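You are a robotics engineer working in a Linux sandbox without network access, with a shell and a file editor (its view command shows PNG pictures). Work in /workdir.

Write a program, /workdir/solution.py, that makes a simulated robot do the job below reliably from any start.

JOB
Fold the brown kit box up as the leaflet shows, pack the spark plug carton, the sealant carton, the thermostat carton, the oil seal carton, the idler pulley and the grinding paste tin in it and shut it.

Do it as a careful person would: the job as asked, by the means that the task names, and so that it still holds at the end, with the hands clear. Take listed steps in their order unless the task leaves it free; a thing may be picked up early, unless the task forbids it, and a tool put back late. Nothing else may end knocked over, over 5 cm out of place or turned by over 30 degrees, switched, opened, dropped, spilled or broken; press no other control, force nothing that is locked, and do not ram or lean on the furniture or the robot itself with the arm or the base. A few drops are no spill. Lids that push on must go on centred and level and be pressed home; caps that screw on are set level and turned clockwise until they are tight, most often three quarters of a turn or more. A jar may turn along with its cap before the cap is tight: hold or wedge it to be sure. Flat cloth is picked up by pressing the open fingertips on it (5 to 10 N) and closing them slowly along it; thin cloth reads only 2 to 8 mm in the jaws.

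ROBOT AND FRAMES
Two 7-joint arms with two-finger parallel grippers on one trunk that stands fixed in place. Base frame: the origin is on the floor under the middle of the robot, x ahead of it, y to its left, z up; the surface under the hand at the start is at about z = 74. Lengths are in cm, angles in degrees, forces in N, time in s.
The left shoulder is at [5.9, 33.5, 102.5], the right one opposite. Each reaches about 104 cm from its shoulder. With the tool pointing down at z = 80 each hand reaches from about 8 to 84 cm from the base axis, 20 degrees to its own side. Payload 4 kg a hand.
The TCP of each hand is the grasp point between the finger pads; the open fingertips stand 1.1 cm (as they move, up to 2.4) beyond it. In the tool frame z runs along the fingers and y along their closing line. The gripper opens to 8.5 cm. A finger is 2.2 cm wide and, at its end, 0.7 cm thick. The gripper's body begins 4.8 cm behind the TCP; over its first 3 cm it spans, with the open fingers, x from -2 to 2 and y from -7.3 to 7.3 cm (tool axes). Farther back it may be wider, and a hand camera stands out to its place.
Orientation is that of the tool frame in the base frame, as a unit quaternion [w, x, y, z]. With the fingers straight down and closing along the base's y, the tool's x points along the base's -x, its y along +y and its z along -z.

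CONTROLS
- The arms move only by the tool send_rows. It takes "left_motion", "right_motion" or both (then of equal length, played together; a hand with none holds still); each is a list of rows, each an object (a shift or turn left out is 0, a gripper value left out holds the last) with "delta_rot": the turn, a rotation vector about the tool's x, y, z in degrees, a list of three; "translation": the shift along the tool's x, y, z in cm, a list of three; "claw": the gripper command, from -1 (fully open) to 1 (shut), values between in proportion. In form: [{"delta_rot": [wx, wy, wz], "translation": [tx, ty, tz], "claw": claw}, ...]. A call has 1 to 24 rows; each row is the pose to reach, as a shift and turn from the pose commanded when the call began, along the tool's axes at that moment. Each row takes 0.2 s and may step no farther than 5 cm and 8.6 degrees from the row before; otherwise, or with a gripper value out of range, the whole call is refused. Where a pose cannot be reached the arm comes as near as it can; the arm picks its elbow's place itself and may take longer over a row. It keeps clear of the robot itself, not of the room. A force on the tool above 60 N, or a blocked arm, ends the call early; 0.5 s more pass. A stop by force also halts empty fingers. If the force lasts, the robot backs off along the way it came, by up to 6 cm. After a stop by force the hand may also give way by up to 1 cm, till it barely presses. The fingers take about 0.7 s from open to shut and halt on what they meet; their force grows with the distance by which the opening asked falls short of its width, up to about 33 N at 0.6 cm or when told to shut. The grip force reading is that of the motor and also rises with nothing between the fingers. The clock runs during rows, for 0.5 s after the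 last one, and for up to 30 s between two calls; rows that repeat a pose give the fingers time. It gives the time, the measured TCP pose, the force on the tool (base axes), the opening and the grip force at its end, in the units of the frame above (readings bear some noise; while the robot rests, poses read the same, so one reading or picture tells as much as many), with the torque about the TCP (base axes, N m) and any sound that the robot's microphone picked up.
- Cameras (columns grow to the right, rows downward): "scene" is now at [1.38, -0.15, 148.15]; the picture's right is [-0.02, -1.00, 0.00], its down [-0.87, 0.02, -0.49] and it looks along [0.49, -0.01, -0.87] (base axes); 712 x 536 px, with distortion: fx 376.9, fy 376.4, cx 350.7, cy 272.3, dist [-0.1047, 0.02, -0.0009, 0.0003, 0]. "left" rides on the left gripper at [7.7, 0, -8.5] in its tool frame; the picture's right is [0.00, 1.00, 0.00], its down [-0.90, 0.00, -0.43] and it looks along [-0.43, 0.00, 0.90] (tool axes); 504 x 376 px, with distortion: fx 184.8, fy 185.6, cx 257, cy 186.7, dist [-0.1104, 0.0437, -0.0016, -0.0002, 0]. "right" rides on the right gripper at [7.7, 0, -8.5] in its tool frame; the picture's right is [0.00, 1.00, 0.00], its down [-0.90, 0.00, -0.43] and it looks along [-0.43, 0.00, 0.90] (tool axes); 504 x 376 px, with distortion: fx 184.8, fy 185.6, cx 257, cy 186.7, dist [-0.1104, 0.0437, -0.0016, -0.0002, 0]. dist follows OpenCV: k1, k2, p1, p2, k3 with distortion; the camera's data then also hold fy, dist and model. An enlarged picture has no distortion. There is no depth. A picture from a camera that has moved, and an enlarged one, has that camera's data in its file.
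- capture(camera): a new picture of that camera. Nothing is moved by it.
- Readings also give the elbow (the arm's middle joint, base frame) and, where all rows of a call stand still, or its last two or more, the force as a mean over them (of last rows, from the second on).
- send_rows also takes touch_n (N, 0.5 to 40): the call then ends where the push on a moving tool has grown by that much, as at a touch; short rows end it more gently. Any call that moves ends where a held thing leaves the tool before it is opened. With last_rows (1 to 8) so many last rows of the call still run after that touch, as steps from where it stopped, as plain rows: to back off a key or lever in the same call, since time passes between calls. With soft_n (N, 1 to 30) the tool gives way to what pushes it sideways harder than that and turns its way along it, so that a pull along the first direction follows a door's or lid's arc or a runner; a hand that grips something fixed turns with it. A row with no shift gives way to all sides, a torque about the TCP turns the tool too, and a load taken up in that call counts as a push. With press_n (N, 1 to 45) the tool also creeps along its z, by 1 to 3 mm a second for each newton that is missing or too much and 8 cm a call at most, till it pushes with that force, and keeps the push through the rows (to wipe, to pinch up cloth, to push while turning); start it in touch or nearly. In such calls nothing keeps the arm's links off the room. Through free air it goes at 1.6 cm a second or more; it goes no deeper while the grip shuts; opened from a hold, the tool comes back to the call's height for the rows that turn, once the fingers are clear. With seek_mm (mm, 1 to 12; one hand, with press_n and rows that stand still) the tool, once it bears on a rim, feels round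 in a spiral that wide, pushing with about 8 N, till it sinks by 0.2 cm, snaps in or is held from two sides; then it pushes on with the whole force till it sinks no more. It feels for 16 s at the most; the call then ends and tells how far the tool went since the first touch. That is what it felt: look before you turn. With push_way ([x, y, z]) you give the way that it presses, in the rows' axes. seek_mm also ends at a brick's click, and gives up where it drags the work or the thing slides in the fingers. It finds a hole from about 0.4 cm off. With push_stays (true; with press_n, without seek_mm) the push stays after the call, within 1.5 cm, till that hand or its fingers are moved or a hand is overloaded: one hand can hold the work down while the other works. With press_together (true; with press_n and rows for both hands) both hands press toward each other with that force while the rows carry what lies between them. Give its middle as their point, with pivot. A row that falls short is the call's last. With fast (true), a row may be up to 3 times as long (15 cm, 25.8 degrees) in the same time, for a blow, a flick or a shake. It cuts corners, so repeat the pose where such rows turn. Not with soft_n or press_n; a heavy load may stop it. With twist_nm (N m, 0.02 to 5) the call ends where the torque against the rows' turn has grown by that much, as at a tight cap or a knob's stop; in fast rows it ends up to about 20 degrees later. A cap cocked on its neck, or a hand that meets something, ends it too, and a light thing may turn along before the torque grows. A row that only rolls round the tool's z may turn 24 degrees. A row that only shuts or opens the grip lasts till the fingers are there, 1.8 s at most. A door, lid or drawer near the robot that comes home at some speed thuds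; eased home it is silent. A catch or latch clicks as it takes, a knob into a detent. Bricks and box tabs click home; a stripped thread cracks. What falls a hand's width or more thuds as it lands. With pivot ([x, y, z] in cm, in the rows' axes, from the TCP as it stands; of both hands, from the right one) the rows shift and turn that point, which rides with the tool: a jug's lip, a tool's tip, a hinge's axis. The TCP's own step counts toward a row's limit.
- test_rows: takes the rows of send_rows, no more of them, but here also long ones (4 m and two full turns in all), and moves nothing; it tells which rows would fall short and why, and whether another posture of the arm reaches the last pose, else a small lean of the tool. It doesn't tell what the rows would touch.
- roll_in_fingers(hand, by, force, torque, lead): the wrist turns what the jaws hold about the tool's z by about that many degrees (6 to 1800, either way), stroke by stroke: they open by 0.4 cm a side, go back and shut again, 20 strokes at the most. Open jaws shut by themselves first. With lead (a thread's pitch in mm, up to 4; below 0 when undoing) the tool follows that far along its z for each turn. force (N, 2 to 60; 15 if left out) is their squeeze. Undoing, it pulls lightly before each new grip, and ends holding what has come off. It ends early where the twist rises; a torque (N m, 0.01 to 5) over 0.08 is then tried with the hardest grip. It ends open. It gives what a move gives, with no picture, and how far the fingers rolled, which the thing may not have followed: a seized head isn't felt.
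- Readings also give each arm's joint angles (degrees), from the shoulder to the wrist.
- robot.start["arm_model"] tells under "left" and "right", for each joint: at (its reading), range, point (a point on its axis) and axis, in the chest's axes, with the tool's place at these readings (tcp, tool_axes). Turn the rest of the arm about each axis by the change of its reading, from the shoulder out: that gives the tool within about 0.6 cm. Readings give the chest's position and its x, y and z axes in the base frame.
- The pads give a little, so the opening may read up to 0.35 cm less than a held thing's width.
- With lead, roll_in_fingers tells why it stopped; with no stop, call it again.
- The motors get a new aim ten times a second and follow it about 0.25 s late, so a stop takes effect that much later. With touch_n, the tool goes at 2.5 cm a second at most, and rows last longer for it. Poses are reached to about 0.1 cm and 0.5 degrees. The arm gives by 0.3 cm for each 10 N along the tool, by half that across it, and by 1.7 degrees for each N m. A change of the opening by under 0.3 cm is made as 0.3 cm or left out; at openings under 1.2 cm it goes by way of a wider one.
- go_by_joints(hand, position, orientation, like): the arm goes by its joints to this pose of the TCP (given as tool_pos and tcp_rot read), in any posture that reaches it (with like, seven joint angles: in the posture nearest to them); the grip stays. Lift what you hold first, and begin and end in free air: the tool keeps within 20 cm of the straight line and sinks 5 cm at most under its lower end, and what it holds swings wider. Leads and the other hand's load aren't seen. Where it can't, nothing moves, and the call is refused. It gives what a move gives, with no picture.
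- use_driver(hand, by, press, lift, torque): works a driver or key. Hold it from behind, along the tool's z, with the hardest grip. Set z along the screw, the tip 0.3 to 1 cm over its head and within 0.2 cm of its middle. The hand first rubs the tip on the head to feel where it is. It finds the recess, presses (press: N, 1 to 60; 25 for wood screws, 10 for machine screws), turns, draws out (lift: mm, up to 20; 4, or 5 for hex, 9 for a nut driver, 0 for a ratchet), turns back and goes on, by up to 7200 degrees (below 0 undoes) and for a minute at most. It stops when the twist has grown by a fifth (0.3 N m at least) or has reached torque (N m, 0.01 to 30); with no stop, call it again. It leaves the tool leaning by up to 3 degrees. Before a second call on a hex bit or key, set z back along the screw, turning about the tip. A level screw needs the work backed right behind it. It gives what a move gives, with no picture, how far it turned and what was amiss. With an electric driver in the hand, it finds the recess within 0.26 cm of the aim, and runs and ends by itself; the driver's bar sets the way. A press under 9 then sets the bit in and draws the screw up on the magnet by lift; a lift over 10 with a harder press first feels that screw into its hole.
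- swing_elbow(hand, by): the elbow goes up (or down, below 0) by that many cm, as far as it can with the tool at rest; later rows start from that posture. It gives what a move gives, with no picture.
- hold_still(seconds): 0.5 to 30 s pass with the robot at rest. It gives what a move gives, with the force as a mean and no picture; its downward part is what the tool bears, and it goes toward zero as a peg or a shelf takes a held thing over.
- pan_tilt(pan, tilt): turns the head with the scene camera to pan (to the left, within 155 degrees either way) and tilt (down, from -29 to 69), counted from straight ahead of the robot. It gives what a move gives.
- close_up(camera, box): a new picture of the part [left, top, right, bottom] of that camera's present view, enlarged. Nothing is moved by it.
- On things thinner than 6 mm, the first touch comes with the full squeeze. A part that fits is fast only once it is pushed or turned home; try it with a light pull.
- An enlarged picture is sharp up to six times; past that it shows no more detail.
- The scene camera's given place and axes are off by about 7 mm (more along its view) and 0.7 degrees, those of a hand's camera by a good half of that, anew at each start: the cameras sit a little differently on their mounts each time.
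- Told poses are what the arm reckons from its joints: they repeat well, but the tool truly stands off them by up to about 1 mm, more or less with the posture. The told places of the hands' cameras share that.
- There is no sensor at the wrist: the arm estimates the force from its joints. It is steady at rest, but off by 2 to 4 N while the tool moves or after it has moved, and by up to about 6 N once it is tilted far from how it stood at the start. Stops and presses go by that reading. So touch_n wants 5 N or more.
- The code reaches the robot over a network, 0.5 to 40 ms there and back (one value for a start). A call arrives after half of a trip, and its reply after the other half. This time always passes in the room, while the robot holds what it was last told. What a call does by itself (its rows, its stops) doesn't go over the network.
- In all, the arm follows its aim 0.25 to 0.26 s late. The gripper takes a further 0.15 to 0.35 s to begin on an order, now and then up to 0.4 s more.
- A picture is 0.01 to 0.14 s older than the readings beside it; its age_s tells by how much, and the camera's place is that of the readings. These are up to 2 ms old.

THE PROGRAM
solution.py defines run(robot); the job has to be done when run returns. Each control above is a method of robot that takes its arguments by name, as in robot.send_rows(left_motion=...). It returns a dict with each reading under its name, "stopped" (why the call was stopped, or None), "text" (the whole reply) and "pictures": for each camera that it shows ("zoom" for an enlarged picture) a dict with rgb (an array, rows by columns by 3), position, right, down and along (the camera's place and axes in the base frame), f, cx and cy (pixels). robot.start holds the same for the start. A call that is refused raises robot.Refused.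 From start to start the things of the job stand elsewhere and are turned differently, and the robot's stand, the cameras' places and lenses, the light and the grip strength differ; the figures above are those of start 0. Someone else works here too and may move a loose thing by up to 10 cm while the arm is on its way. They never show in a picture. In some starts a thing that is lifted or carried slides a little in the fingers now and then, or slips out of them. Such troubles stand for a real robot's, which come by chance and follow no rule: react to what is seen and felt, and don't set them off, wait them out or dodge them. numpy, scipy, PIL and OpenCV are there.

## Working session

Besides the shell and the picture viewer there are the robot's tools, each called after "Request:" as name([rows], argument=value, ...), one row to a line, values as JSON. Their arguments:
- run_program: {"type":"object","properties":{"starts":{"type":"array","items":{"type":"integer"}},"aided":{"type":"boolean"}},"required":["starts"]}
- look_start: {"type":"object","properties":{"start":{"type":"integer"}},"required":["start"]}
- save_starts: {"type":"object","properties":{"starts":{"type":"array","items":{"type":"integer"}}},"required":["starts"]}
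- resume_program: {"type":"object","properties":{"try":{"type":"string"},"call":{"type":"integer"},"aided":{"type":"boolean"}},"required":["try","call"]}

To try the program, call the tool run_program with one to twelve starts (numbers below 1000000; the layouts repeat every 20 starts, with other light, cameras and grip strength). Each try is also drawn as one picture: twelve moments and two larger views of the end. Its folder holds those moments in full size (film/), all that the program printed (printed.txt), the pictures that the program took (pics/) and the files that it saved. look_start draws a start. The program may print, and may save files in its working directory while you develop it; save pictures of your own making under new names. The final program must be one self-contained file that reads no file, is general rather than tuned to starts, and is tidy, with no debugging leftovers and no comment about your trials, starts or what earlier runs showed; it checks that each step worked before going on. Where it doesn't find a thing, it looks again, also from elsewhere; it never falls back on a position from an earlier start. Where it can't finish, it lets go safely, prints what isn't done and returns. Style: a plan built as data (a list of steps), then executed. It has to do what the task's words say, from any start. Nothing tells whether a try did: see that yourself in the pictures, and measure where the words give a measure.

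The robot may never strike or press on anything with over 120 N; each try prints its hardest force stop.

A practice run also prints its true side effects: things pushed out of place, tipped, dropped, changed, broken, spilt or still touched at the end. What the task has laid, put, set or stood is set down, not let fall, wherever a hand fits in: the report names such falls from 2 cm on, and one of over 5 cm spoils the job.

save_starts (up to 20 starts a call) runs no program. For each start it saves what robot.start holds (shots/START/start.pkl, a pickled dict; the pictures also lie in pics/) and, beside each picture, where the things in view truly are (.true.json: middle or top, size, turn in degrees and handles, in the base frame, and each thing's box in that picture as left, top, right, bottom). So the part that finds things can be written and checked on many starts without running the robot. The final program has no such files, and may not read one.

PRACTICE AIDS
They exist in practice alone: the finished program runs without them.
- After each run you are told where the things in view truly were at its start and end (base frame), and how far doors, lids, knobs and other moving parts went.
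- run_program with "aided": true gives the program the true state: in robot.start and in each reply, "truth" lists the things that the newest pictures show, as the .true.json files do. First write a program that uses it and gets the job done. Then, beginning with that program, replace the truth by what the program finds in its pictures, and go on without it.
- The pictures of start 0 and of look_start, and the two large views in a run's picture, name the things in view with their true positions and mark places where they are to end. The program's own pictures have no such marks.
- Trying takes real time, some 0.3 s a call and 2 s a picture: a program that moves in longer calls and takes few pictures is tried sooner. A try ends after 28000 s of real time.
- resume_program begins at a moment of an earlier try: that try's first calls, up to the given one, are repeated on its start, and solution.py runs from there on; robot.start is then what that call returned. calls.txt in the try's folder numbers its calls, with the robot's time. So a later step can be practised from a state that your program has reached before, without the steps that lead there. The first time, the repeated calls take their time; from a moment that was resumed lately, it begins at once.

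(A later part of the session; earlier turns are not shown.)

```bash
cd /workdir; cat src/a_base.py src/d_work.py
```

```text
"""Fold the flat kit box into a tray, pack the six parts in it and shut the lid.

Lengths are in cm and angles in degrees. The box frame has its origin on the table under the
middle of the box's floor, with y toward the lid and x along the front wall, away from the robot.
"""
import re
from collections import namedtuple
from contextlib import suppress
from functools import cached_property, lru_cache, partial
from itertools import product, repeat

import cv2
import numpy as np
from scipy.optimize import least_squares
from scipy.spatial import cKDTree
from scipy.spatial.transform import Rotation

X, Y, Z = np.eye(3)
TABLE = 74.0
HANDS = ('left', 'right')
OTHER = {'left': 'right', 'right': 'left'}
SIDE = {'left': 1, 'right': -1}


class Trouble(Exception):
    """A step did not go as it should."""


# ---------------------------------------------------------------- geometry

def vec(*parts):
    return np.array(parts, float)


def unit(v):
    return v / np.maximum(np.linalg.norm(v, axis=-1, keepdims=True), 1e-12)


def cos(angle):
    return np.cos(np.radians(angle))


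def sin(angle):
    return np.sin(np.radians(angle))


def turn(axis, angle):
    return Rotation.from_rotvec(unit(axis) * np.radians(angle)).as_matrix()


def heading(v):
    return np.degrees(np.arctan2(v[1], v[0]))


def wrapped(angle, period=360):
    return (angle + period / 2) % period - period / 2


def upright(camera_side, toward=None, lean=0):
    """Tool axes with the fingers down, the hand camera on one side and the wrist leant over."""
    axes = np.stack([camera_side, np.cross(-Z, camera_side), -Z], 1)
    return axes if toward is None else turn(np.cross(Z, toward), lean) @ axes


class Place(namedtuple('Place', 'x y yaw')):
    """A frame that lies on the table."""

    def axes(self):
        return turn(Z, self.yaw)

    def world(self, points):
        return np.asarray(points, float) @ self.axes().T + vec(self.x, self.y, TABLE)

    def local(self, points):
        return (np.asarray(points, float) - vec(self.x, self.y, TABLE)) @ self.axes()

    def away(self, other):
        return np.hypot(self.x - other.x, self.y - other.y)


def along_outline(corners, step):
    """Points along a closed polygon and the outward normal at each."""
    corners = np.asarray(corners, float)
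    ends = np.roll(corners, -1, 0)
    sense = np.sign(np.sum(corners[:, 0] * ends[:, 1] - corners[:, 1] * ends[:, 0]))
    points, normals = [], []
    for a, b in zip(corners, ends):
        n = max(1, int(np.linalg.norm(b - a) / step))
        points += [a + (b - a) * (i + 0.5) / n for i in range(n)]
        normals += [sense * unit(vec(b[1] - a[1], a[0] - b[0]))] * n
    return np.array(points), np.array(normals)


# ---------------------------------------------------------------- the box and the parts

CARD = 0.3
Panel = namedtuple('Panel', 'parent hinge out outline')
Part = namedtuple('Part', 'length width height colour band marks likeness')


def mirrored(half):
    return half + [(-x, y) for x, y in half[::-1]]


def flat_blank():
    """The panels as they lie flat: each with a point of its hinge and the way out from it."""
    panels = {
        'floor': Panel(None, (0, 0), (0, 0), mirrored([(10.65, -8.15), (10.65, 8.15)])),
        'front wall': Panel('floor', (0, -8.15), (0, -1), mirrored([(10.8, -8.15), (10.8, -13.46)])),
        'wall top': Panel('front wall', (0, -13.46), (0, -1), mirrored([(10.5, -13.46), (10.5, -14.13)])),
        'inner wall': Panel('wall top', (0, -14.13), (0, -1), mirrored(
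            [(10.45, -14.13), (10.15, -19.33), (7.8, -19.33), (7.7, -19.6), (4.1, -19.6), (4.0, -19.33)])),
        'back wall': Panel('floor', (0, 8.15), (0, 1), mirrored([(10.75, 8.15), (10.75, 13.48)])),
        'lid': Panel('back wall', (0, 13.48), (0, 1), mirrored([(10.25, 13.48), (10.25, 28.76)])),
        'flap': Panel('lid', (0, 28.7), (0, 1), mirrored([(9.85, 28.7), (8.6, 33.33)]))}
    ear = [(15.84, 7.83), (15.84, 11.8), (14.82, 13.86), (10.95, 13.86), (10.95, 7.83)]
    wing = [(10.2, 14.05), (11.1, 14.3), (12.05, 14.88), (12.93, 15.85), (13.75, 17.13), (14.75, 19),
            (14.75, 26.45), (10.2, 28.2)]
    for name, s in (('near', -1), ('far', 1)):
        wall = [(s * 10.65, -7.83), (s * 16.03, -7.83), (s * 16.03, 7.83), (s * 10.65, 7.83)]
        panels[name + ' wall'] = Panel('floor', (s * 10.65, 0), (s, 0), wall)
        panels[name + ' wing'] = Panel('lid', (s * 10.2, 23), (s, 0), [(s * x, y) for x, y in wing])
        for end, t in (('front', -1), ('back', 1)):
            panels[f'{name} {end} ear'] = Panel(
                name + ' wall', (s * 13, t * 7.83), (0, t), [(s * x, t * y) for x, y in ear])
    return panels


PANELS = flat_blank()
WHITE, DARK, STEEL, BROWN = (1.65, 1.65, 1.65), (0.48, 0.48, 0.48), (1.25, 1.25, 1.32), (1.09, 0.92, 0.74)
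# Colours are multiples of the table's grey. A carton has a band along one side and a line of
# print; a round part has rings, each given by its radius. A match needs the likeness to count.
PARTS = {
    'spark plug carton': Part(8.8, 4.6, 2.4, (1.65, 1.4, 0.42), DARK, {0.5: (1.25, 1.08, 0.42)}, 0.52),
    'sealant carton': Part(11.8, 2.8, 2.2, (1.35, 0.5, 0.48), WHITE, {0.5: (1.55, 0.95, 0.95)}, 0.56),
    'thermostat carton': Part(5.4, 5.4, 2.8, (0.42, 0.72, 1.3), WHITE, {0.3: (0.8, 1.0, 1.45)}, 0.56),
    'oil seal carton': Part(4.8, 4.8, 1.8, (0.48, 0.88, 0.65), WHITE, {0.35: (0.95, 1.2, 1.08)}, 0.62),
    'idler pulley': Part(5.2, 5.2, 2.4, STEEL, None, {2.05: (0.85, 0.36, 0.36), 1.45: STEEL, 0.55: DARK}, 0.42),
    'grinding paste tin': Part(4.6, 4.6, 2.5, WHITE, None, {1.6: (1.35, 1.22, 1.22)}, 0.55)}


def folded(name, points, angles, z=CARD / 2):
    """Where points of a flat panel are, in the box frame, with the hinges at these angles."""
    points = np.c_[np.asarray(points, float), np.broadcast_to(z, len(points))]
    while PANELS[name].parent:
        panel = PANELS[name]
        if angles.get(name):
            hinge = vec(*panel.hinge, CARD / 2)
            points = (points - hinge) @ turn(np.cross(vec(*panel.out, 0), Z), angles[name]).T + hinge
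        name = panel.parent
    return points


def footprint(name, step=0.8):
    """Points round the rim of a part, in its own frame."""
    part = PARTS[name]
    if part.band is None:
        around = np.arange(0, 360, 20)
        return np.c_[cos(around), sin(around), 0 * around] * part.width / 2
    a, b = part.length / 2, part.width / 2
    corners = [(a, b), (-a, b), (-a, -b), (a, -b)]
    rim = np.r_[along_outline(corners, step)[0], corners]
    return np.c_[rim, np.zeros(len(rim))]


# ---------------------------------------------------------------- what is known of the table

def at(x, y, z, axes, width=SHUT):
    return tip_at(vec(x, y, z), axes, width)


def own_side(hand):
    return Y * SIDE[hand]


def aside(hand):
    """Where a hand waits, in the box frame, so that the box can be seen."""
    return at(0, 34 if hand == 'left' else -23, 14, upright(own_side(hand)))


def parked(hand):
    """Where a hand waits, in the base frame, so that the whole table can be seen."""
    return at(30, 46 * SIDE[hand], TABLE + 18, upright(own_side(hand)))


class Work:
    """The arms, the cameras and what they have found."""

    def __init__(self, robot):
        self.arms = Arms(robot)
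        self.mounts = {camera: np.zeros(6) for camera in ('scene',) + HANDS}
        self.tables = {}
        self.overview = self.box = self.edge = self.leaflet = self.station = self.first_side = None
        self.angles, self.loose = {}, set()
        self.parts, self.vacant, self.fumbled = {}, {name: [] for name in PARTS}, set()
        self.held = self.suspect = None

    def move(self, paths, frame=None, **options):
        """Play paths that are given in the box frame, or in another frame on the table."""
        frame = frame or self.box
        self.arms.move({hand: [pose.placed(frame) for pose in path] for hand, path in paths.items()}, **options)

    def route(self, hand, goal):
        """A way through free air to a pose in the base frame: over the box, and round the leaflet."""
        start = self.arms.aims[hand]
        ends = self.box.local([start.tip(), goal.tip()])
        over_lid = self.angles.get('back wall') and ends[:, 1].max() > 9 and ends[:, 1].min() < 30
        height = max(self.corners()[:, 2].max() + 4.5 if over_lid else 9, ends[:, 2].min())
        ways = []
        for pose, end in zip((start, goal), ends):
            high = pose.shifted(Z * max(0, height - end[2]))
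            ways.append([high] + [high.shifted(-X * (end[0] - 14))] * int(end[0] > 20))
        return ways[0] + ways[1][::-1] + [goal]

    def travel(self, goals, **options):
        self.arms.move({hand: self.route(hand, goal) for hand, goal in goals.items()}, **options)
        self.arms.settle(*goals)

    def stand_aside(self, *hands):
        self.travel({hand: aside(hand).opened(self.arms.aims[hand].width).placed(self.box) for hand in hands})

    def view(self, camera, around=None):
        """A new picture; with points to show, an enlarged one of the scene camera."""
        if around is None:
            picture = self.arms.call('capture', camera=camera)['pictures'][camera]
        else:
            pixels = self.overview.pixels(around)
            window = np.clip([pixels.min(0), pixels.max(0)], 0, self.overview.size - 1)
            picture = self.arms.call('close_up', camera=camera, box=window.round().astype(int).ravel().tolist())
            picture = picture['pictures']['zoom']
        view = View(picture, camera, self.mounts[camera], self.tables.get(camera))
        self.tables[camera] = view.table
        for hand in HANDS:
            pose = self.arms.measured(hand)
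            for piece in hand_pieces(round(pose.width * 2) / 2)[(5 if hand == camera else 0):]:
                view.paint(view.hidden, pose.tcp + piece @ pose.axes.T)
            if camera == 'scene':
                joints = np.array([pose.wrist(), self.arms.now[hand + '_elbow']])
                view.paint(view.hidden, (joints[:, None] + 6.5 * np.r_[np.eye(3), -np.eye(3)]).reshape(-1, 3))
        view.hidden = cv2.dilate(view.hidden, np.ones((9, 9), np.uint8))
        if around is None and camera == 'scene':
            self.overview = view
        return view

    def survey(self):
        """A view of the whole table."""
        self.travel({hand: parked(hand) for hand in HANDS})
        return self.view('scene')

    def corners(self):
        return np.concatenate([folded(name, panel.outline, self.angles) for name, panel in PANELS.items()])

    def close_view(self):
        margin = 4 * np.r_[np.eye(3), -np.eye(3)]
        return self.view('scene', self.box.world((self.corners()[:, None] + margin).reshape(-1, 3)))

    def look(self):
        """Find the box again, far and wide if need be. Gives the view."""
        for wide in (False, True):
            if wide:
                guess = search_box(self.view('scene'), self.box, self.angles, 14, 33)
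                self.box, known = guess, self.box
            view = self.close_view()
            place, agreement = fit_box(view, self.box, self.angles, self.loose)
            if agreement > 0.6 or (wide and agreement > 0.35):
                self.box = place
                return view
        self.box = known
        raise Trouble('the box is not to be seen as it should be')

    def confirm(self, name, rest, slack, hanging=None):
        """Stand aside, and see that a panel's hinge has come to rest near an angle. Gives its angle.

        Hanging are the angles that the fold gives to panels which hang on this one.
        """
        self.stand_aside(*HANDS)
        before, after = self.angles, {**self.angles, **(hanging or {}), name: rest}
        unsure = {panel for panel in after if after[panel] != before.get(panel)}
        self.angles, self.loose = after, self.loose | unsure
        views = [self.look(), self.view('left' if PANELS[name].hinge[1] > 0 else 'right')]
        seen = hinge_angle(views, self.box, before, after, name)
        if abs(seen - rest) > slack:
            self.angles = {**(after if seen > rest / 2 else before), name: seen}
            raise Trouble(f'the {name} stands at {seen:.0f} degrees')
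        self.loose -= unsure | {name}
        return seen

    def blocks(self, but, lid_down=False):
        """The box, the leaflet and the parts, but for one."""
        angles = {**self.angles, 'back wall': 0} if lid_down else self.angles
        blocks = [self.arms.leaflet]
        for name, place in self.parts.items():
            half = vec(*PARTS[name][:2], 0) / 2 * (1 if PARTS[name].band else 0.85)
            if name != but:
                blocks.append(Block(place.world(0 * Z), place.axes(), -half, half + Z * PARTS[name].height))
        for name, panel in PANELS.items():
            if angles.get(name) or (angles.get('back wall') and name == 'lid'):
                origin, *ends = self.box.world(folded(name, [(0, 0), (1, 0), (0, 1)], angles))
                x, y = ends - origin
                low, high = np.min(panel.outline, 0), np.max(panel.outline, 0)
                blocks.append(Block(origin, np.stack([x, y, np.cross(x, y)], 1), (*low, -0.15), (*high, 0.15)))
        return blocks
```

```bash
cd /workdir; cat src/g_pack.py src/g_right.py
```

```text
# ---------------------------------------------------------------- packing

# A grip in a part's own frame: the hand camera's bearing, the lean about the closing line, the
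# lean across it, the shift toward the camera, the fingertips' height and the opening to spare.
Grip = namedtuple('Grip', 'bearing lean side shift depth spare')
# A part is set down at the first point of its track, then slid along it; the fingers close across.
Slot = namedtuple('Slot', 'across shift track')
EMPTY = 1.2
SLOTS = {
    'spark plug carton': Slot('x', 0, [(-4.2, -1), (-6.3, -2.3)]),
    'idler pulley': Slot('x', 0, [(-0.3, 3.9), (-1.5, 4.75), (-6.1, 4.75)]),
    'sealant carton': Slot('y', 1.8, [(3.4, 3.3), (3.4, 5.8)]),
    'thermostat carton': Slot('x', 0, [(3.8, -2), (6.1, -3.9)]),
    'grinding paste tin': Slot('x', 0, [(0.5, 1.1), (1.5, 1.6), (6.4, 1.6)]),
    'oil seal carton': Slot('y', 0, [(-0.3, -1.4)])}


def in_box(work, place):
    x, y, _ = work.box.local(place.world(0 * Z))
    return bool(work.angles.get('front wall')) and abs(x) < 10 and abs(y) < 7.5


def grip_pose(work, name, grip, place, spare=None):
    """The hand on a part that lies at this place; with no opening to spare it is shut."""
    width = PARTS[name].width
    axes = turn(Z, grip.bearing) @ upright(X)
    tip = axes[:, 0] * grip.shift + Z * (grip.depth + CARD * in_box(work, place))
    axes = turn(axes[:, 1], grip.lean) @ turn(axes[:, 0], grip.side) @ axes
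    return tip_at(tip, axes, width).opened(SHUT if spare is None else min(WIDE, width + spare)).placed(place)


def hover(work, name, grip):
    pose = grip_pose(work, name, grip, work.parts[name], WIDE)
    return pose.shifted(-8.5 * pose.axes[:, 2])


def nearer_hand(work, name):
    return 'left' if work.box.local(work.parts[name].world(0 * Z))[1] > 6 else 'right'


def choose_grip(work, name, hand):
    """The most upright grip that is within reach and leaves room for the hand."""
    part, place, blocks = PARTS[name], work.parts[name], work.blocks(name)
    period = 15 if part.band is None else 90 if part.length == part.width else 180
    options = []
    for bearing, lean, side, spare in product(
            range(0, 360, period), range(-18, 25, 6), range(-18, 19, 6), (2.6, 1.4)):
        swung = swing(hand, place.yaw + bearing)
        depth = min(1.0, part.height / 3) + abs(sin(side)) * (part.width + spare) / 3
        if swung <= 100:
            cost = 0.002 * swung + 0.03 * abs(lean) + 0.06 * abs(side) + 0.4 * (spare < 2)
            options.append((cost, Grip(bearing, lean, side, SLOTS[name].shift, depth, spare)))
    best = (np.inf, None)
    for cost, grip in sorted(options):
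        if cost >= best[0]:
            break
        pose = grip_pose(work, name, grip, place, grip.spare)
        if in_reach(hand, pose):
            gap = min(block.gap(pose.body()) for block in blocks)
            best = min(best, (cost + 3 * max(0, 1 - gap) + 10 * max(0, -gap), grip))
    if best[1] is None:
        raise Trouble(f'the {name} is out of reach')
    return best[1]


def on_table(work, points):
    """Which points are neither before the table's edge nor behind the leaflet."""
    behind, along, _ = np.moveaxis(work.leaflet.local(points), -1, 0)
    return ((behind < 0) | (np.abs(along) > 21)) & (work.edge.local(points)[..., 0] > -1)


def spot_part(work, view, name, near, span, surer=0.0):
    """Look for a part that lies flat in a view, and note its place. Tells whether it was there."""
    def allowed(points):
        taken = [np.hypot(points[..., 0] - place.x, points[..., 1] - place.y) < 3 for place in work.vacant[name]]
        return (span <= 5) | (on_table(work, points) & ~np.any(taken, 0))

    part = PARTS[name]
    face_down = [part._replace(band=part.colour, marks={})] if part.band and name in work.fumbled else []
    score, place = max(find_part(view, face, near, span, CARD * in_box(work, near), allowed)
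                       for face in [part] + face_down)
    if score > part.likeness + surer:
        work.parts[name] = place
        return True
    return False


def locate(work, name, view=None):
    """Search the table for a part: with the scene camera, then from elsewhere with the hands' cameras."""
    if spot_part(work, view or work.survey(), name, Place(58, -8, 0), 66):
        return
    for x, y in ((0, 0), (0, 35), (0, -30), (18, 35), (18, -30)):
        hand = 'left' if y > 0 else 'right'
        goal = at(x, y, 22, upright(own_side(hand)), WIDE).placed(work.box)
        work.travel({hand: goal, OTHER[hand]: parked(OTHER[hand])})
        if spot_part(work, work.view(hand), name, Place(*goal.tcp[:2], 0), 28):
            return
    raise Trouble(f'the {name} is not to be seen')


def sight(work, name, hand, grip=None):
    """Bring a hand over a part and measure the part's place with its camera. Gives a grip for it."""
    for _ in range(4):
        aimed = work.parts[name]
        work.travel({hand: hover(work, name, grip or choose_grip(work, name, hand))})
        view = work.view(hand)
        if not (spot_part(work, view, name, aimed, 3) or spot_part(work, view, name, aimed, 14)):
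            work.vacant[name] = [aimed]
            locate(work, name)
        elif work.parts[name].away(aimed) < 2.5:
            return choose_grip(work, name, hand)
        grip = None
    raise Trouble(f'the {name} does not lie still')


def look_inside(work, *names):
    """Measure the places of parts in the box, from where no wall hides them."""
    work.travel({'right': at(0, 5, 11, upright(-Y), WIDE).placed(work.box)})
    view = work.view('right')
    for name in names:
        if not (spot_part(work, view, name, work.parts[name], 3) or spot_part(work, view, name, work.box, 12)):
            locate(work, name)
        if not in_box(work, work.parts[name]):
            raise Trouble(f'the {name} is not in the box')


def take(work, name, hand, grip, slack=0.45):
    """Come down round a part, gently, and shut the fingers on it. Gives the width that they hold."""
    around = grip_pose(work, name, grip, work.parts[name], grip.spare)
    work.arms.move({hand: [around.shifted(-height * around.axes[:, 2]) for height in (8.5, 3.2, 3.2)]})
    work.held = (name, hand, around.opened(SHUT))
    work.arms.lower(hand, around, slack)
    work.arms.move({hand: [work.arms.aims[hand].opened(SHUT)] * 2})
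    width = work.arms.measured(hand).width
    if width < EMPTY or abs(width - PARTS[name].width + 0.1) > slack:
        raise Trouble(f'the {name} is not in the fingers')
    return width


def let_go(work, hand, spare):
    pose = work.arms.aims[hand].opened(work.arms.measured(hand).width + spare)
    work.arms.move({hand: [pose] * 3 + [pose.shifted(-5 * pose.axes[:, 2])]})
    work.held = None


def carry(work, name, hand, grip, goal, slack=1.2):
    """Bring the held part to a place, with the hand as in this grip, and set it down."""
    end = grip_pose(work, name, grip, goal)
    way = [work.arms.aims[hand].shifted(Z)] + work.route(hand, end.shifted((3.3 + slack) * Z))
    work.arms.move({hand: way}, step=3.0, carrying=True)
    if work.arms.measured(hand).width < EMPTY:
        raise Trouble(f'the {name} has slipped out')
    work.arms.lower(hand, end, slack, carrying=True)
    work.parts[name] = goal
    let_go(work, hand, 1.5)


def slot_place(work, name, hand, point, bearing):
    """The place of a part that is held at this bearing, at a point of its track."""
    camera = 90 * SIDE[hand] if SLOTS[name].across == 'x' else 180
    return Place(*work.box.world((*point, 0))[:2], work.box.yaw + camera - bearing)


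def slide_grip(work, name):
    """A grip high on a part in the box, so that the knuckles clear the walls."""
    part = PARTS[name]
    bearing = wrapped(slot_place(work, name, 'right', (0, 0), 0).yaw - work.parts[name].yaw)
    if part.band:
        period = 90 if part.length == part.width else 180
        bearing = period * round(bearing / period)
    return Grip(bearing, 0, 0, SLOTS[name].shift, min(1.6, part.height - 0.7), 1.4)


def pack(work, name):
    """Carry a part into the box, then slide it to its place there with the right hand."""
    track = SLOTS[name].track
    if not in_box(work, work.parts[name]):
        hand = nearer_hand(work, name)
        grip = sight(work, name, hand)
        work.look()
        level = grip._replace(side=0, depth=min(1.0, PARTS[name].height / 3))
        take(work, name, hand, grip)
        carry(work, name, hand, level, slot_place(work, name, hand, track[0], grip.bearing))
        work.stand_aside('left')
    for _ in range(3):
        look_inside(work, name)
        grip = slide_grip(work, name)
        places = [slot_place(work, name, 'right', point, grip.bearing) for point in track]
        short = work.parts[name].away(places[-1])
        if short < 0.6:
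            return work.stand_aside('right')
        take(work, name, 'right', grip)
        way = [grip_pose(work, name, grip, place).shifted(0.1 * Z) for place in places[1 if short > 1.5 else -1:] or places]
        work.arms.move({'right': way}, step=1.0, carrying=True)
        work.parts[name] = places[-1]
        let_go(work, 'right', 0.85)
    raise Trouble(f'the {name} does not stay in its place')


def check_contents(work):
    look_inside(work, *SLOTS)
    work.stand_aside('right')


def pack_the_rest(work):
    for name in SLOTS:
        if not in_box(work, work.parts[name]):
            pack(work, name)

# ---------------------------------------------------------------- parts that have tumbled

def on_card(work, points):
    """Which points are over the tray or over its open lid."""
    x, y, _ = np.moveaxis(work.box.local(points), -1, 0)
    return (np.abs(x) < 10) & (y > -7.3) & (y < 27)


def look_down(work, name, outward=0.0):
    """A view from straight above a part's place, where its height does not shift it."""
    hand = nearer_hand(work, name)
    tip = work.parts[name].world(19 * Z) + (outward - 7.7) * own_side(hand)
    work.travel({hand: tip_at(tip, upright(own_side(hand)), WIDE), OTHER[hand]: parked(OTHER[hand])})
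    return work.view(hand)


def spot_patch(work, view, name, span):
    """Look for a part's colours in a view, and note their place. Gives the size of the patch, if any."""
    near = work.parts[name]
    patches = [(place, size) for place, size in find_patches(view, PARTS[name], near, span, partial(on_card, work))
               if on_table(work, place.world(0 * Z))
               and all(place.away(work.parts[other]) > 1.8 for other in PARTS if PARTS[other].band is None and other != name)]
    work.parts[name], size = min(patches, key=lambda patch: patch[0].away(near), default=(near, None))
    return size


def lies_clear(work, name):
    """Whether a part lies on the bare table, and against nothing."""
    points = work.parts[name].world(np.vstack([footprint(name), 0 * Z]) + Z)
    return not on_card(work, points[-1]) and min(block.gap(points) for block in work.blocks(name)) > 0.3


def lay_flat(work, name, size):
    """Take a part as it lies, and set it down on a free spot; one that is on edge is tipped over there."""
    def cost(grip):
        across = grip.bearing % 180 > 0
        poses = [grip_pose(work, name, grip, place, spare) for spare in (grip.spare, size[across] - part.width)]
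        gap = min(block.gap(pose.body()) for block in blocks for pose in poses)
        return (10 * max(0, 0.3 - gap) + 0.4 * abs(grip.depth - middle) + 0.03 * abs(grip.lean) + across
                - 0.3 * (poses[0].width - poses[1].width) + 20 * (not in_reach(hand, poses[0])))

    part, place, hand = PARTS[name], work.parts[name], nearer_hand(work, name)
    # A part's weight presses the open lid down.
    blocks = work.blocks(name, lid_down=on_card(work, place.world(0 * Z)) and not in_box(work, place))
    middle = (part.width if size[0] < part.height + 0.7 else part.height) / 2
    grip = min((Grip(bearing, lean, 0, 0, depth, size[bearing % 180 > 0] + spare - part.width)
                for bearing, lean, depth, spare in product(range(0, 360, 90), (-18, 0, 18), (1, 1.6, 2.4, 3.2, 4.8), (1.2, 3.6))
                if size[bearing % 180 > 0] < WIDE - 1 and swing(hand, place.yaw + bearing) <= 100), key=cost)
    work.survey()
    work.travel({hand: hover(work, name, grip)})
    on_edge = take(work, name, hand, grip, 3.5) < (part.width + part.height) / 2 - 0.1
    level = Grip(0, 0, 50, 0, 2.5, 0) if on_edge else Grip(0, 0, 0, 0, 0.6, 0)
    work.parts[name] = place._replace(yaw=90 + 90 * SIDE[hand])
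    carry(work, name, hand, level, free_spot(work, name, hand, level), 4.5)


def right_part(work):
    """See how the part lies that was last fumbled, and lay it flat and free if it is not."""
    if not work.suspect:
        return
    (name, misfit), work.suspect = work.suspect, None
    for _ in range(3):
        view = look_down(work, name, 8)
        if not (spot_part(work, view, name, work.parts[name], 16) or spot_patch(work, view, name, 25)):
            return
        view = look_down(work, name)
        if not misfit and spot_part(work, view, name, work.parts[name], 3, 0.08) and lies_clear(work, name):
            return
        size = spot_patch(work, view, name, 9)
        if not size:
            return
        lay_flat(work, name, size)
        misfit = False
```

```bash
cd /workdir; cat src/h_run.py src/f_fold.py
```

```text
# ---------------------------------------------------------------- the plan

# A step that fails is tried again after its repairs.
Step = namedtuple('Step', 'name skill arguments repairs', defaults=[(), ()])
TRIES = 6
FAULTS = (Trouble, ValueError, IndexError, cv2.error)
PLAN_ANEW = (find_things, choose_station, clear_the_way)
BRING_BACK = (find_things, partial(clear_the_way, slack=0.7), partial(move_blank, slack=1.8))
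PLAN = [
    Step('find the blank', find_blank),
    Step('find the table edge and the leaflet', find_surroundings),
    Step('find the parts', find_things),
    Step('choose where to fold', choose_station),
    Step('clear the way', clear_the_way),
    Step('raise the first side wall', raise_side_wall, (True,), PLAN_ANEW),
    Step('find the parts again', find_things),
    Step('clear the way again', clear_the_way),
    Step('move the blank', move_blank, (), (find_things, clear_the_way)),
    Step('raise the second side wall', raise_side_wall, (False,), BRING_BACK),
    Step('fold the far front ear in', fold_ear, ('right', 1), BRING_BACK),
    Step('fold the near front ear in', fold_ear, ('right', -1), BRING_BACK),
    Step('fold the far back ear in', fold_ear, ('left', 1), BRING_BACK),
    Step('fold the near back ear in', fold_ear, ('left', -1), BRING_BACK),
    Step('roll the front wall over the ears', close_front, (), BRING_BACK),
    Step('fold the near wing', fold_wing, (-1,), BRING_BACK),
    Step('fold the far wing', fold_wing, (1,), BRING_BACK),
    Step('fold the flap', fold_flap, (), BRING_BACK),
    Step('raise the lid', raise_lid, (), BRING_BACK),
    *(Step(f'pack the {name}', pack, (name,)) for name in SLOTS),
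    Step('see that all is packed', check_contents, (), (pack_the_rest,)),
    Step('shut the lid', shut_lid)]


def recover(work):
    """Put back what is still held, let go of the card, and bring the hands clear."""
    arms = work.arms
    arms.call('hold_still', seconds=1)
    arms.settle(*HANDS)
    if work.held:
        (name, hand, start), work.held = work.held, None
        pose = arms.measured(hand)
        work.fumbled.add(name)
        work.suspect = (name, pose.width > EMPTY)
        if pose.width > EMPTY and pose.tcp[2] > start.tcp[2] + 1 and arms.aims[hand].width == SHUT:
            work.travel({hand: start.shifted(3.5 * Z)})
            arms.lower(hand, start, 3)
        work.parts[name] = Place(*arms.measured(hand).tip()[:2], 0)
    for hand in HANDS:
        pose = arms.measured(hand)
        if pose.width > 0.12:
            pose = pose.opened(min(WIDE, pose.width + 1.5))
        arms.move({hand: [pose] * 3 + [pose.shifted(Z * max(0, TABLE + 12 - pose.tip()[2]))]})
    if work.box:
        work.stand_aside(*HANDS)


def attempt(work, step):
    for repairs in [()] + [step.repairs] * (TRIES - 1):
        try:
            for skill in (turn_wrists, right_part, *repairs):
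                skill(work)
            step.skill(work, *step.arguments)
            return True
        except FAULTS as fault:
            print(f'{step.name}: {fault}')
        try:
            recover(work)
        except FAULTS as fault:
            print(f'clearing the hands: {fault}')
    return False


def run(robot):
    work = Work(robot)
    for number, step in enumerate(PLAN):
        if not attempt(work, step):
            print('Not done:', '; '.join(left.name for left in PLAN[number:]))
            return
    print('The box is folded, packed and shut.')

# ---------------------------------------------------------------- folding

WALLS = {-1: 'near wall', 1: 'far wall'}


def holding(hand, spot, z, lean=25):
    return at(*spot, z, upright(own_side(hand), own_side(hand), lean))


def leaning(angle, camera=-1):
    """Fingers that close along y, with the wrist leant toward the lid's side."""
    return turn(-X, angle) @ upright(camera * X)


def take_places(work, hand, first, spot, lean=25):
    """One hand goes to its first pose while the other comes to press the card down at a spot."""
    other, before = OTHER[hand], work.box
    work.travel({hand: first.shifted(Z * max(0, 9 - first.tip()[2])).placed(before),
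                 other: holding(other, spot, 9, lean).placed(before)})
    work.look()
    if work.box.away(before) > 2 or abs(work.box.yaw - before.yaw) > 8:
        raise Trouble('the box has been moved')
    work.move({hand: [first], other: [holding(other, spot, 1.5, lean)]}, step=2.0, touch_n=14)
    work.move({other: [holding(other, spot, z, lean) for z in (0.3, -1.0)]})
    if work.arms.force(other)[2] < 8:
        raise Trouble(f'the {other} hand does not bear on the card')


def beside(name, camera):
    """Makes poses of the shut fingers by their distance out from a panel's hinge and their height."""
    panel = PANELS[name]
    hinge, out = vec(*panel.hinge, 0), vec(*panel.out, 0)
    return lambda r, z, tilt=0: tip_at(hinge + out * r + Z * z, turn(np.cross(out, Z), tilt) @ upright(camera))


def peel(work, hand, pose, length, spot, top=44):
    """Lift a flat panel's edge by friction, then get the fingertip under it and push it up."""
    edge = pose(length, 0).placed(work.box).tip()
    low = -0.1 if work.edge.local(edge)[0] < -0.5 else -0.6
    take_places(work, hand, pose(length + 1.6, 1.5, 8), spot)
    inward = [pose(length + r, z, 8) for r, z in ((1.6, 0.3), (1.6, low), (0.66, low), (-0.14, low), (-0.94, low))]
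    upward = [pose(length * cos(a) - 0.94, length * sin(a), 8) for a in (0, 3, 7, *np.linspace(12, top, 7), top, top, top)]
    work.move({hand: inward + upward})
    under = [pose(length + r, z) for r, z in ((0.8, 3.5), (2.2, 1.4), (2, 0.1), (1, 0.1))]
    onward = [pose(length * cos(a) - 0.275 - 0.005 * a, 0.1 + length * (sin(a) - sin(15))) for a in (15, 20, 27, 35, 45, 58)]
    work.move({hand: under + onward})


def crease(work, hand, name, length, bend, spot, camera=None):
    """Fold a panel well past its place and keep it there a while, as it springs back."""
    pose, radius = beside(name, own_side(hand) if camera is None else camera), length - 1.05

    def bent(angle):
        return pose(radius * cos(angle) + 0.15 * sin(angle) + 0.66,
                    min(radius - 0.8, 0.15 + radius * sin(angle) - 0.15 * cos(angle)))

    peel(work, hand, pose, length, spot)
    work.move({hand: [bent(a) for a in np.linspace(95, bend, 8)] + [bent(bend)] * 16})
    work.move({hand: [bent(a) for a in np.linspace(bend, 95, 4)[1:]] + [pose(2.2, length + 1.5)]})


def raise_side_wall(work, first):
    side = work.first_side if first else -work.first_side
    crease(work, 'right', WALLS[side], 5.35, 182, (-6 * side, 1))
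    ears = [name for name, panel in PANELS.items() if panel.parent == WALLS[side]]
    work.confirm(WALLS[side], 89, 12, dict.fromkeys(ears, -35))
    work.loose.update(ears)


def move_blank(work, slack=0.6):
    """Take the blank by its standing wall and bring it to the station."""
    def grip(z, width):
        return at(10.65 * work.first_side, 0, z, upright(own_side('right')), width)

    if work.box.away(work.station) < slack and abs(work.box.yaw - work.station.yaw) < 3 * slack:
        return
    work.travel({'right': grip(9, 3.5).placed(work.box)})
    work.look()
    held = grip(2.6, SHUT)
    work.move({'right': [grip(9, 3.5), held.opened(3.5)] + [held] * 4})
    if not 0.12 < work.arms.measured('right').width < 0.7:
        raise Trouble('the wall is not in the fingers')
    way = [held.shifted(0.4 * Z).placed(place) for place in glide(work.box, work.station)]
    work.arms.move({'right': way + [held.placed(work.station)] * 2})
    work.box = work.station
    work.move({'right': [held.opened(3.5)] * 3 + [grip(9, 3.5)]})
    work.stand_aside('right')
    work.look()
    if work.box.away(work.station) > 1 or abs(work.box.yaw - work.station.yaw) > 3:
        raise Trouble('the blank is not at the station')


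def fold_ear(work, hand, side):
    """Sweep the inner finger round a side wall's ear. Each hand does the ears of its own side."""
    end = SIDE[hand]

    def pose(out, along, width=4.2, z=2.0):
        return at(side * (10.65 + out + width / 2), end * (7.82 + along), z,
                  upright(own_side(hand), own_side(hand), 25), width)

    take_places(work, hand, pose(6, 1.5, 1.5), (0, -4 * end))
    sweep = [pose(*point) for point in (
        (5, 2.8, 2.4), (4, 3.8, 3.3), (2.7, 4.9), (1.4, 5.4), (0.2, 5.4), (-1, 5, 4.2, 1.8), (-1.9, 4.2, 4.2, 1.8),
        (-2.6, 3.2), (-3.1, 1.85, 4.2, 2.3), (-3.1, 0.6, 4.2, 2.5), (-3.1, -0.6, 3.7, 2.3), (-2.8, -1.7, 3.1),
        (-2.1, -2.7, 2.4), (-1.7, -3.1, 1.85))]
    work.move({hand: sweep + sweep[-1:] * 10})
    work.move({hand: [pose(-3, -2.2), pose(-3.2, -1.5), pose(-3.2, 1), pose(-3.2, 3), pose(-3.2, 5, 4.2, 8)]})
    work.confirm(f"{'near' if side < 0 else 'far'} {'front' if end < 0 else 'back'} ear", 88, 25)


def straddle(y, z, width, lean, x=4.5):
    """The right hand open across the front wall, given by the tip of its outer finger."""
    return at(x, y + width / 2 * cos(lean), z + width / 2 * sin(lean), turn(X, lean) @ upright(X), width)


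def raise_front_wall(work):
    """Stand the inner wall up, take it in the fingers and swing the front wall up by it."""
    def pose(r, z, tilt=0):
        return beside('inner wall', X)(r - 0.33, z, tilt)

    def grip(angle, lean, width, along=3.0, back=0.0):
        return at(0, -back - 8.15 - 5.97 * cos(angle) + along * sin(lean), 0.2 + 5.97 * sin(angle) + along * cos(lean),
                  leaning(lean, 1), width)

    peel(work, 'right', pose, 5.35, (0, 3.5), top=50)
    push = [pose(r, z) for r, z in ((0.5, 3.6), (-1.5, 3.4), (-3, 2.6), (-3, 2.6), (-3, 2.6), (-1, 3.6), (1.5, 6.5))]
    work.move({'right': push + [grip(0, 0, 6, 7, 1)] * 2 + [grip(0, 0, 6, 3, 1)] + [grip(0, 0, SHUT)] * 5})
    if not 0.12 < work.arms.measured('right').width < 0.7:
        raise Trouble('the inner wall is not in the fingers')
    work.move({'right': [grip(a, 0.2 * a, SHUT) for a in (6, 14, 24, 36, 48, 60, 72, 84, 84, 84, 84, 84)]})
    work.angles.update({'front wall': 50, 'wall top': 45, 'inner wall': 45})
    work.loose.update(('front wall', 'wall top', 'inner wall'))
    work.arms.clicks = 0
    work.move({'right': [grip(84, 17, 4)] * 3 + [grip(70, 14, 4, 5), grip(60, 10, 4, 7.5), at(0, -18.5, 12, upright(X), 4),
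                                                 straddle(-19, 6, 5, 58), straddle(-17, 3.5, 5, 58)]})


def latch_front_wall(work):
    """Roll the inner wall over the ears, then press on the top and squeeze till its tabs click in."""
    def pinch(width, z=1.5):
        return at(4.5, -8.3 + max(width, 0.93) / 2, z, upright(X), width)

    def press(z, y=-7.9):
        return at(-6.5, y, z, upright(Y, unit(vec(-0.5, 1, 0)), 32))

    work.move({'right': [straddle(-12, 3.7, 5, 58), straddle(-10, 4.3, 5, 58)]
               + [straddle(-8.3, 4.5, width, 58) for width in (5, 4.5, 4, 3.5, 3.2, 3.2)]})
    work.move({'right': [straddle(-8.3, *key) for key in (
        (4.3, 2.8, 45), (4.0, 2.4, 30), (3.6, 2.1, 15), (3.0, 2.1, 0), (2.0, 2.1, 0), (1.5, 2.1, 0))]})
    work.move({'left': [holding('left', spot, z) for spot, z in (((0, 3.5), 1), ((-2, 4), 8), ((-6.5, 4), 8))]})
    work.arms.settle('left')
    work.move({'left': [press(z) for z in (8.5, 7, 6.2, 5.0, 4.2, 3.5, 3.5)]})
    for _ in range(6):
        work.move({'right': [pinch(1.5)] * 3 + [pinch(SHUT)] * 5})
        work.move({'right': [pinch(1.5)] * 4})
        if work.arms.clicks >= 2:
            break
    work.move({'left': [press(8), press(9, 4)]})
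    work.move({'right': [pinch(2.4)] * 3 + [pinch(4, 3), pinch(4, 8)]})


def close_front(work):
    if work.angles.get('front wall', 0) < 30:
        raise_front_wall(work)
    else:
        take_places(work, 'right', straddle(-17, 3.5, 5, 58), (0, 3.5))
    latch_front_wall(work)
    work.confirm('front wall', 90, 9, {'wall top': 85, 'inner wall': 95})
    if work.arms.clicks < 2:
        raise Trouble('the tabs have not clicked in')


def fold_wing(work, side):
    name = 'near wing' if side < 0 else 'far wing'
    crease(work, 'left', name, 4.5, 170, (-4 * side, 21.5))
    work.confirm(name, 93, 11)


def fold_flap(work):
    crease(work, 'left', 'flap', 4.35, 115, (0, 16.5), camera=-X)
    work.angles['flap'] = work.confirm('flap', 64, 25)


def on_lid(back, lid, along, inward, x=0.0):
    """A point by its distance along the lid from the hinge, and off the lid's inner face."""
    return vec(x, 8.16 + 5.32 * cos(back) + along * cos(back + lid) - inward * sin(back + lid),
               0.15 + 5.32 * sin(back) + along * sin(back + lid) + inward * cos(back + lid))


def raise_lid(work):
    """Lift the lid by its near wing, then push it upright from behind to crease the back wall's hinge."""
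    def grip(angle, width, inward=1.9):
        axes = turn(vec(0, cos(angle), sin(angle)), 4) @ turn(-X, 25 - 0.72 * angle) @ upright(Y)
        return tip_at(on_lid(angle, 0, 8.5, inward, -10.3 + 0.06 * inward), axes, width)

    def push(angle):
        return tip_at(on_lid(angle, 0, 12, -0.6), leaning(50))

    take_places(work, 'left', grip(0, 3, 6.5), (2, 1.5), lean=18)
    work.move({'left': [grip(0, 3)] + [grip(0, SHUT)] * 4})
    if not 0.12 < work.arms.measured('left').width < 0.7:
        raise Trouble('the wing is not in the fingers')
    work.move({'left': [grip(a, SHUT) for a in (3, 8, 14, 20, 28, 36, 44, 52, 60)] + [grip(68, SHUT)] * 11})
    work.angles['back wall'] = 22
    work.loose.update(('back wall', 'lid', 'flap', 'near wing', 'far wing'))
    work.move({'left': [grip(68, 3)] * 3 + [grip(64, 3, 5), grip(60, 3, 9), at(-10, 12, 26, upright(Y)),
                                            at(0, 30, 22, leaning(30)), at(0, 32, 10, leaning(50)), at(0, 28, 4, leaning(50))]})
    work.move({'left': [push(a) for a in (15, 25, 35, 45, 55, 65, 75, 85)] + [push(93)] * 9})
    work.move({'left': [push(a) for a in (80, 65, 50, 38, 25)] + [at(0, 33, 6, leaning(50))]})
    work.angles['back wall'] = work.confirm('back wall', 38, 20)


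def shut_lid(work):
    """The left hand swings the lid over and presses it home; the right one tucks the flap in."""
    def push(back, lid):
        return tip_at(on_lid(back, lid, 11, -0.5), leaning(50 - 0.3 * lid))

    def steady(z, y=-7.35):
        return at(0, y, z, leaning(-55, 1))

    def tuck(lid, flap, along=2.3):
        point = on_lid(90, lid, 15.25 + along * cos(flap) + 0.15 * sin(flap), along * sin(flap) - 0.15 * cos(flap))
        return tip_at(point + vec(0, -0.38, -0.54), leaning(-55, 1))

    work.travel({'left': at(0, 33, 10, leaning(50)).placed(work.box), 'right': steady(9).placed(work.box)})
    work.look()
    work.move({'left': [at(0, 29, 4, leaning(50)), push(25, 0)], 'right': [steady(z) for z in (9, 7, 6, 5.3)]})
    work.move({'left': [push(a, 0) for a in (35, 45, 55, 65, 75, 85, 90)] + [push(90, a) for a in (10, 20, 30, 36, 42, 48)]})
    work.move({'right': [steady(7, -9), steady(7, -14)]})
    work.move({'left': [push(90, a) for a in (56, 64, 69, 69)]})
    work.move({'right': [tuck(69, 50, 3.2)] + [tuck(69, flap) for flap in (70, 90, 105, 115, 115)]})
    work.move({'left': [push(90, a) for a in (72, 75, 78, 80, 80)], 'right': [tuck(a, 115) for a in (71, 73, 75, 77, 77)]})
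    work.move({'right': [tuck(77, 115).shifted(vec(0, -2, 0.3)), steady(9, -15)]})
    work.move({'left': [push(90, a) for a in (84, 88, 91)] + [push(90, 93)] * 15})
    work.move({'left': [push(90, 93).shifted(Z * z) for z in (0.5, 1, 2, 4, 8)]})
    work.angles['back wall'] = 89
    work.loose.clear()
    work.confirm('lid', 92, 6, {'flap': 87})
```

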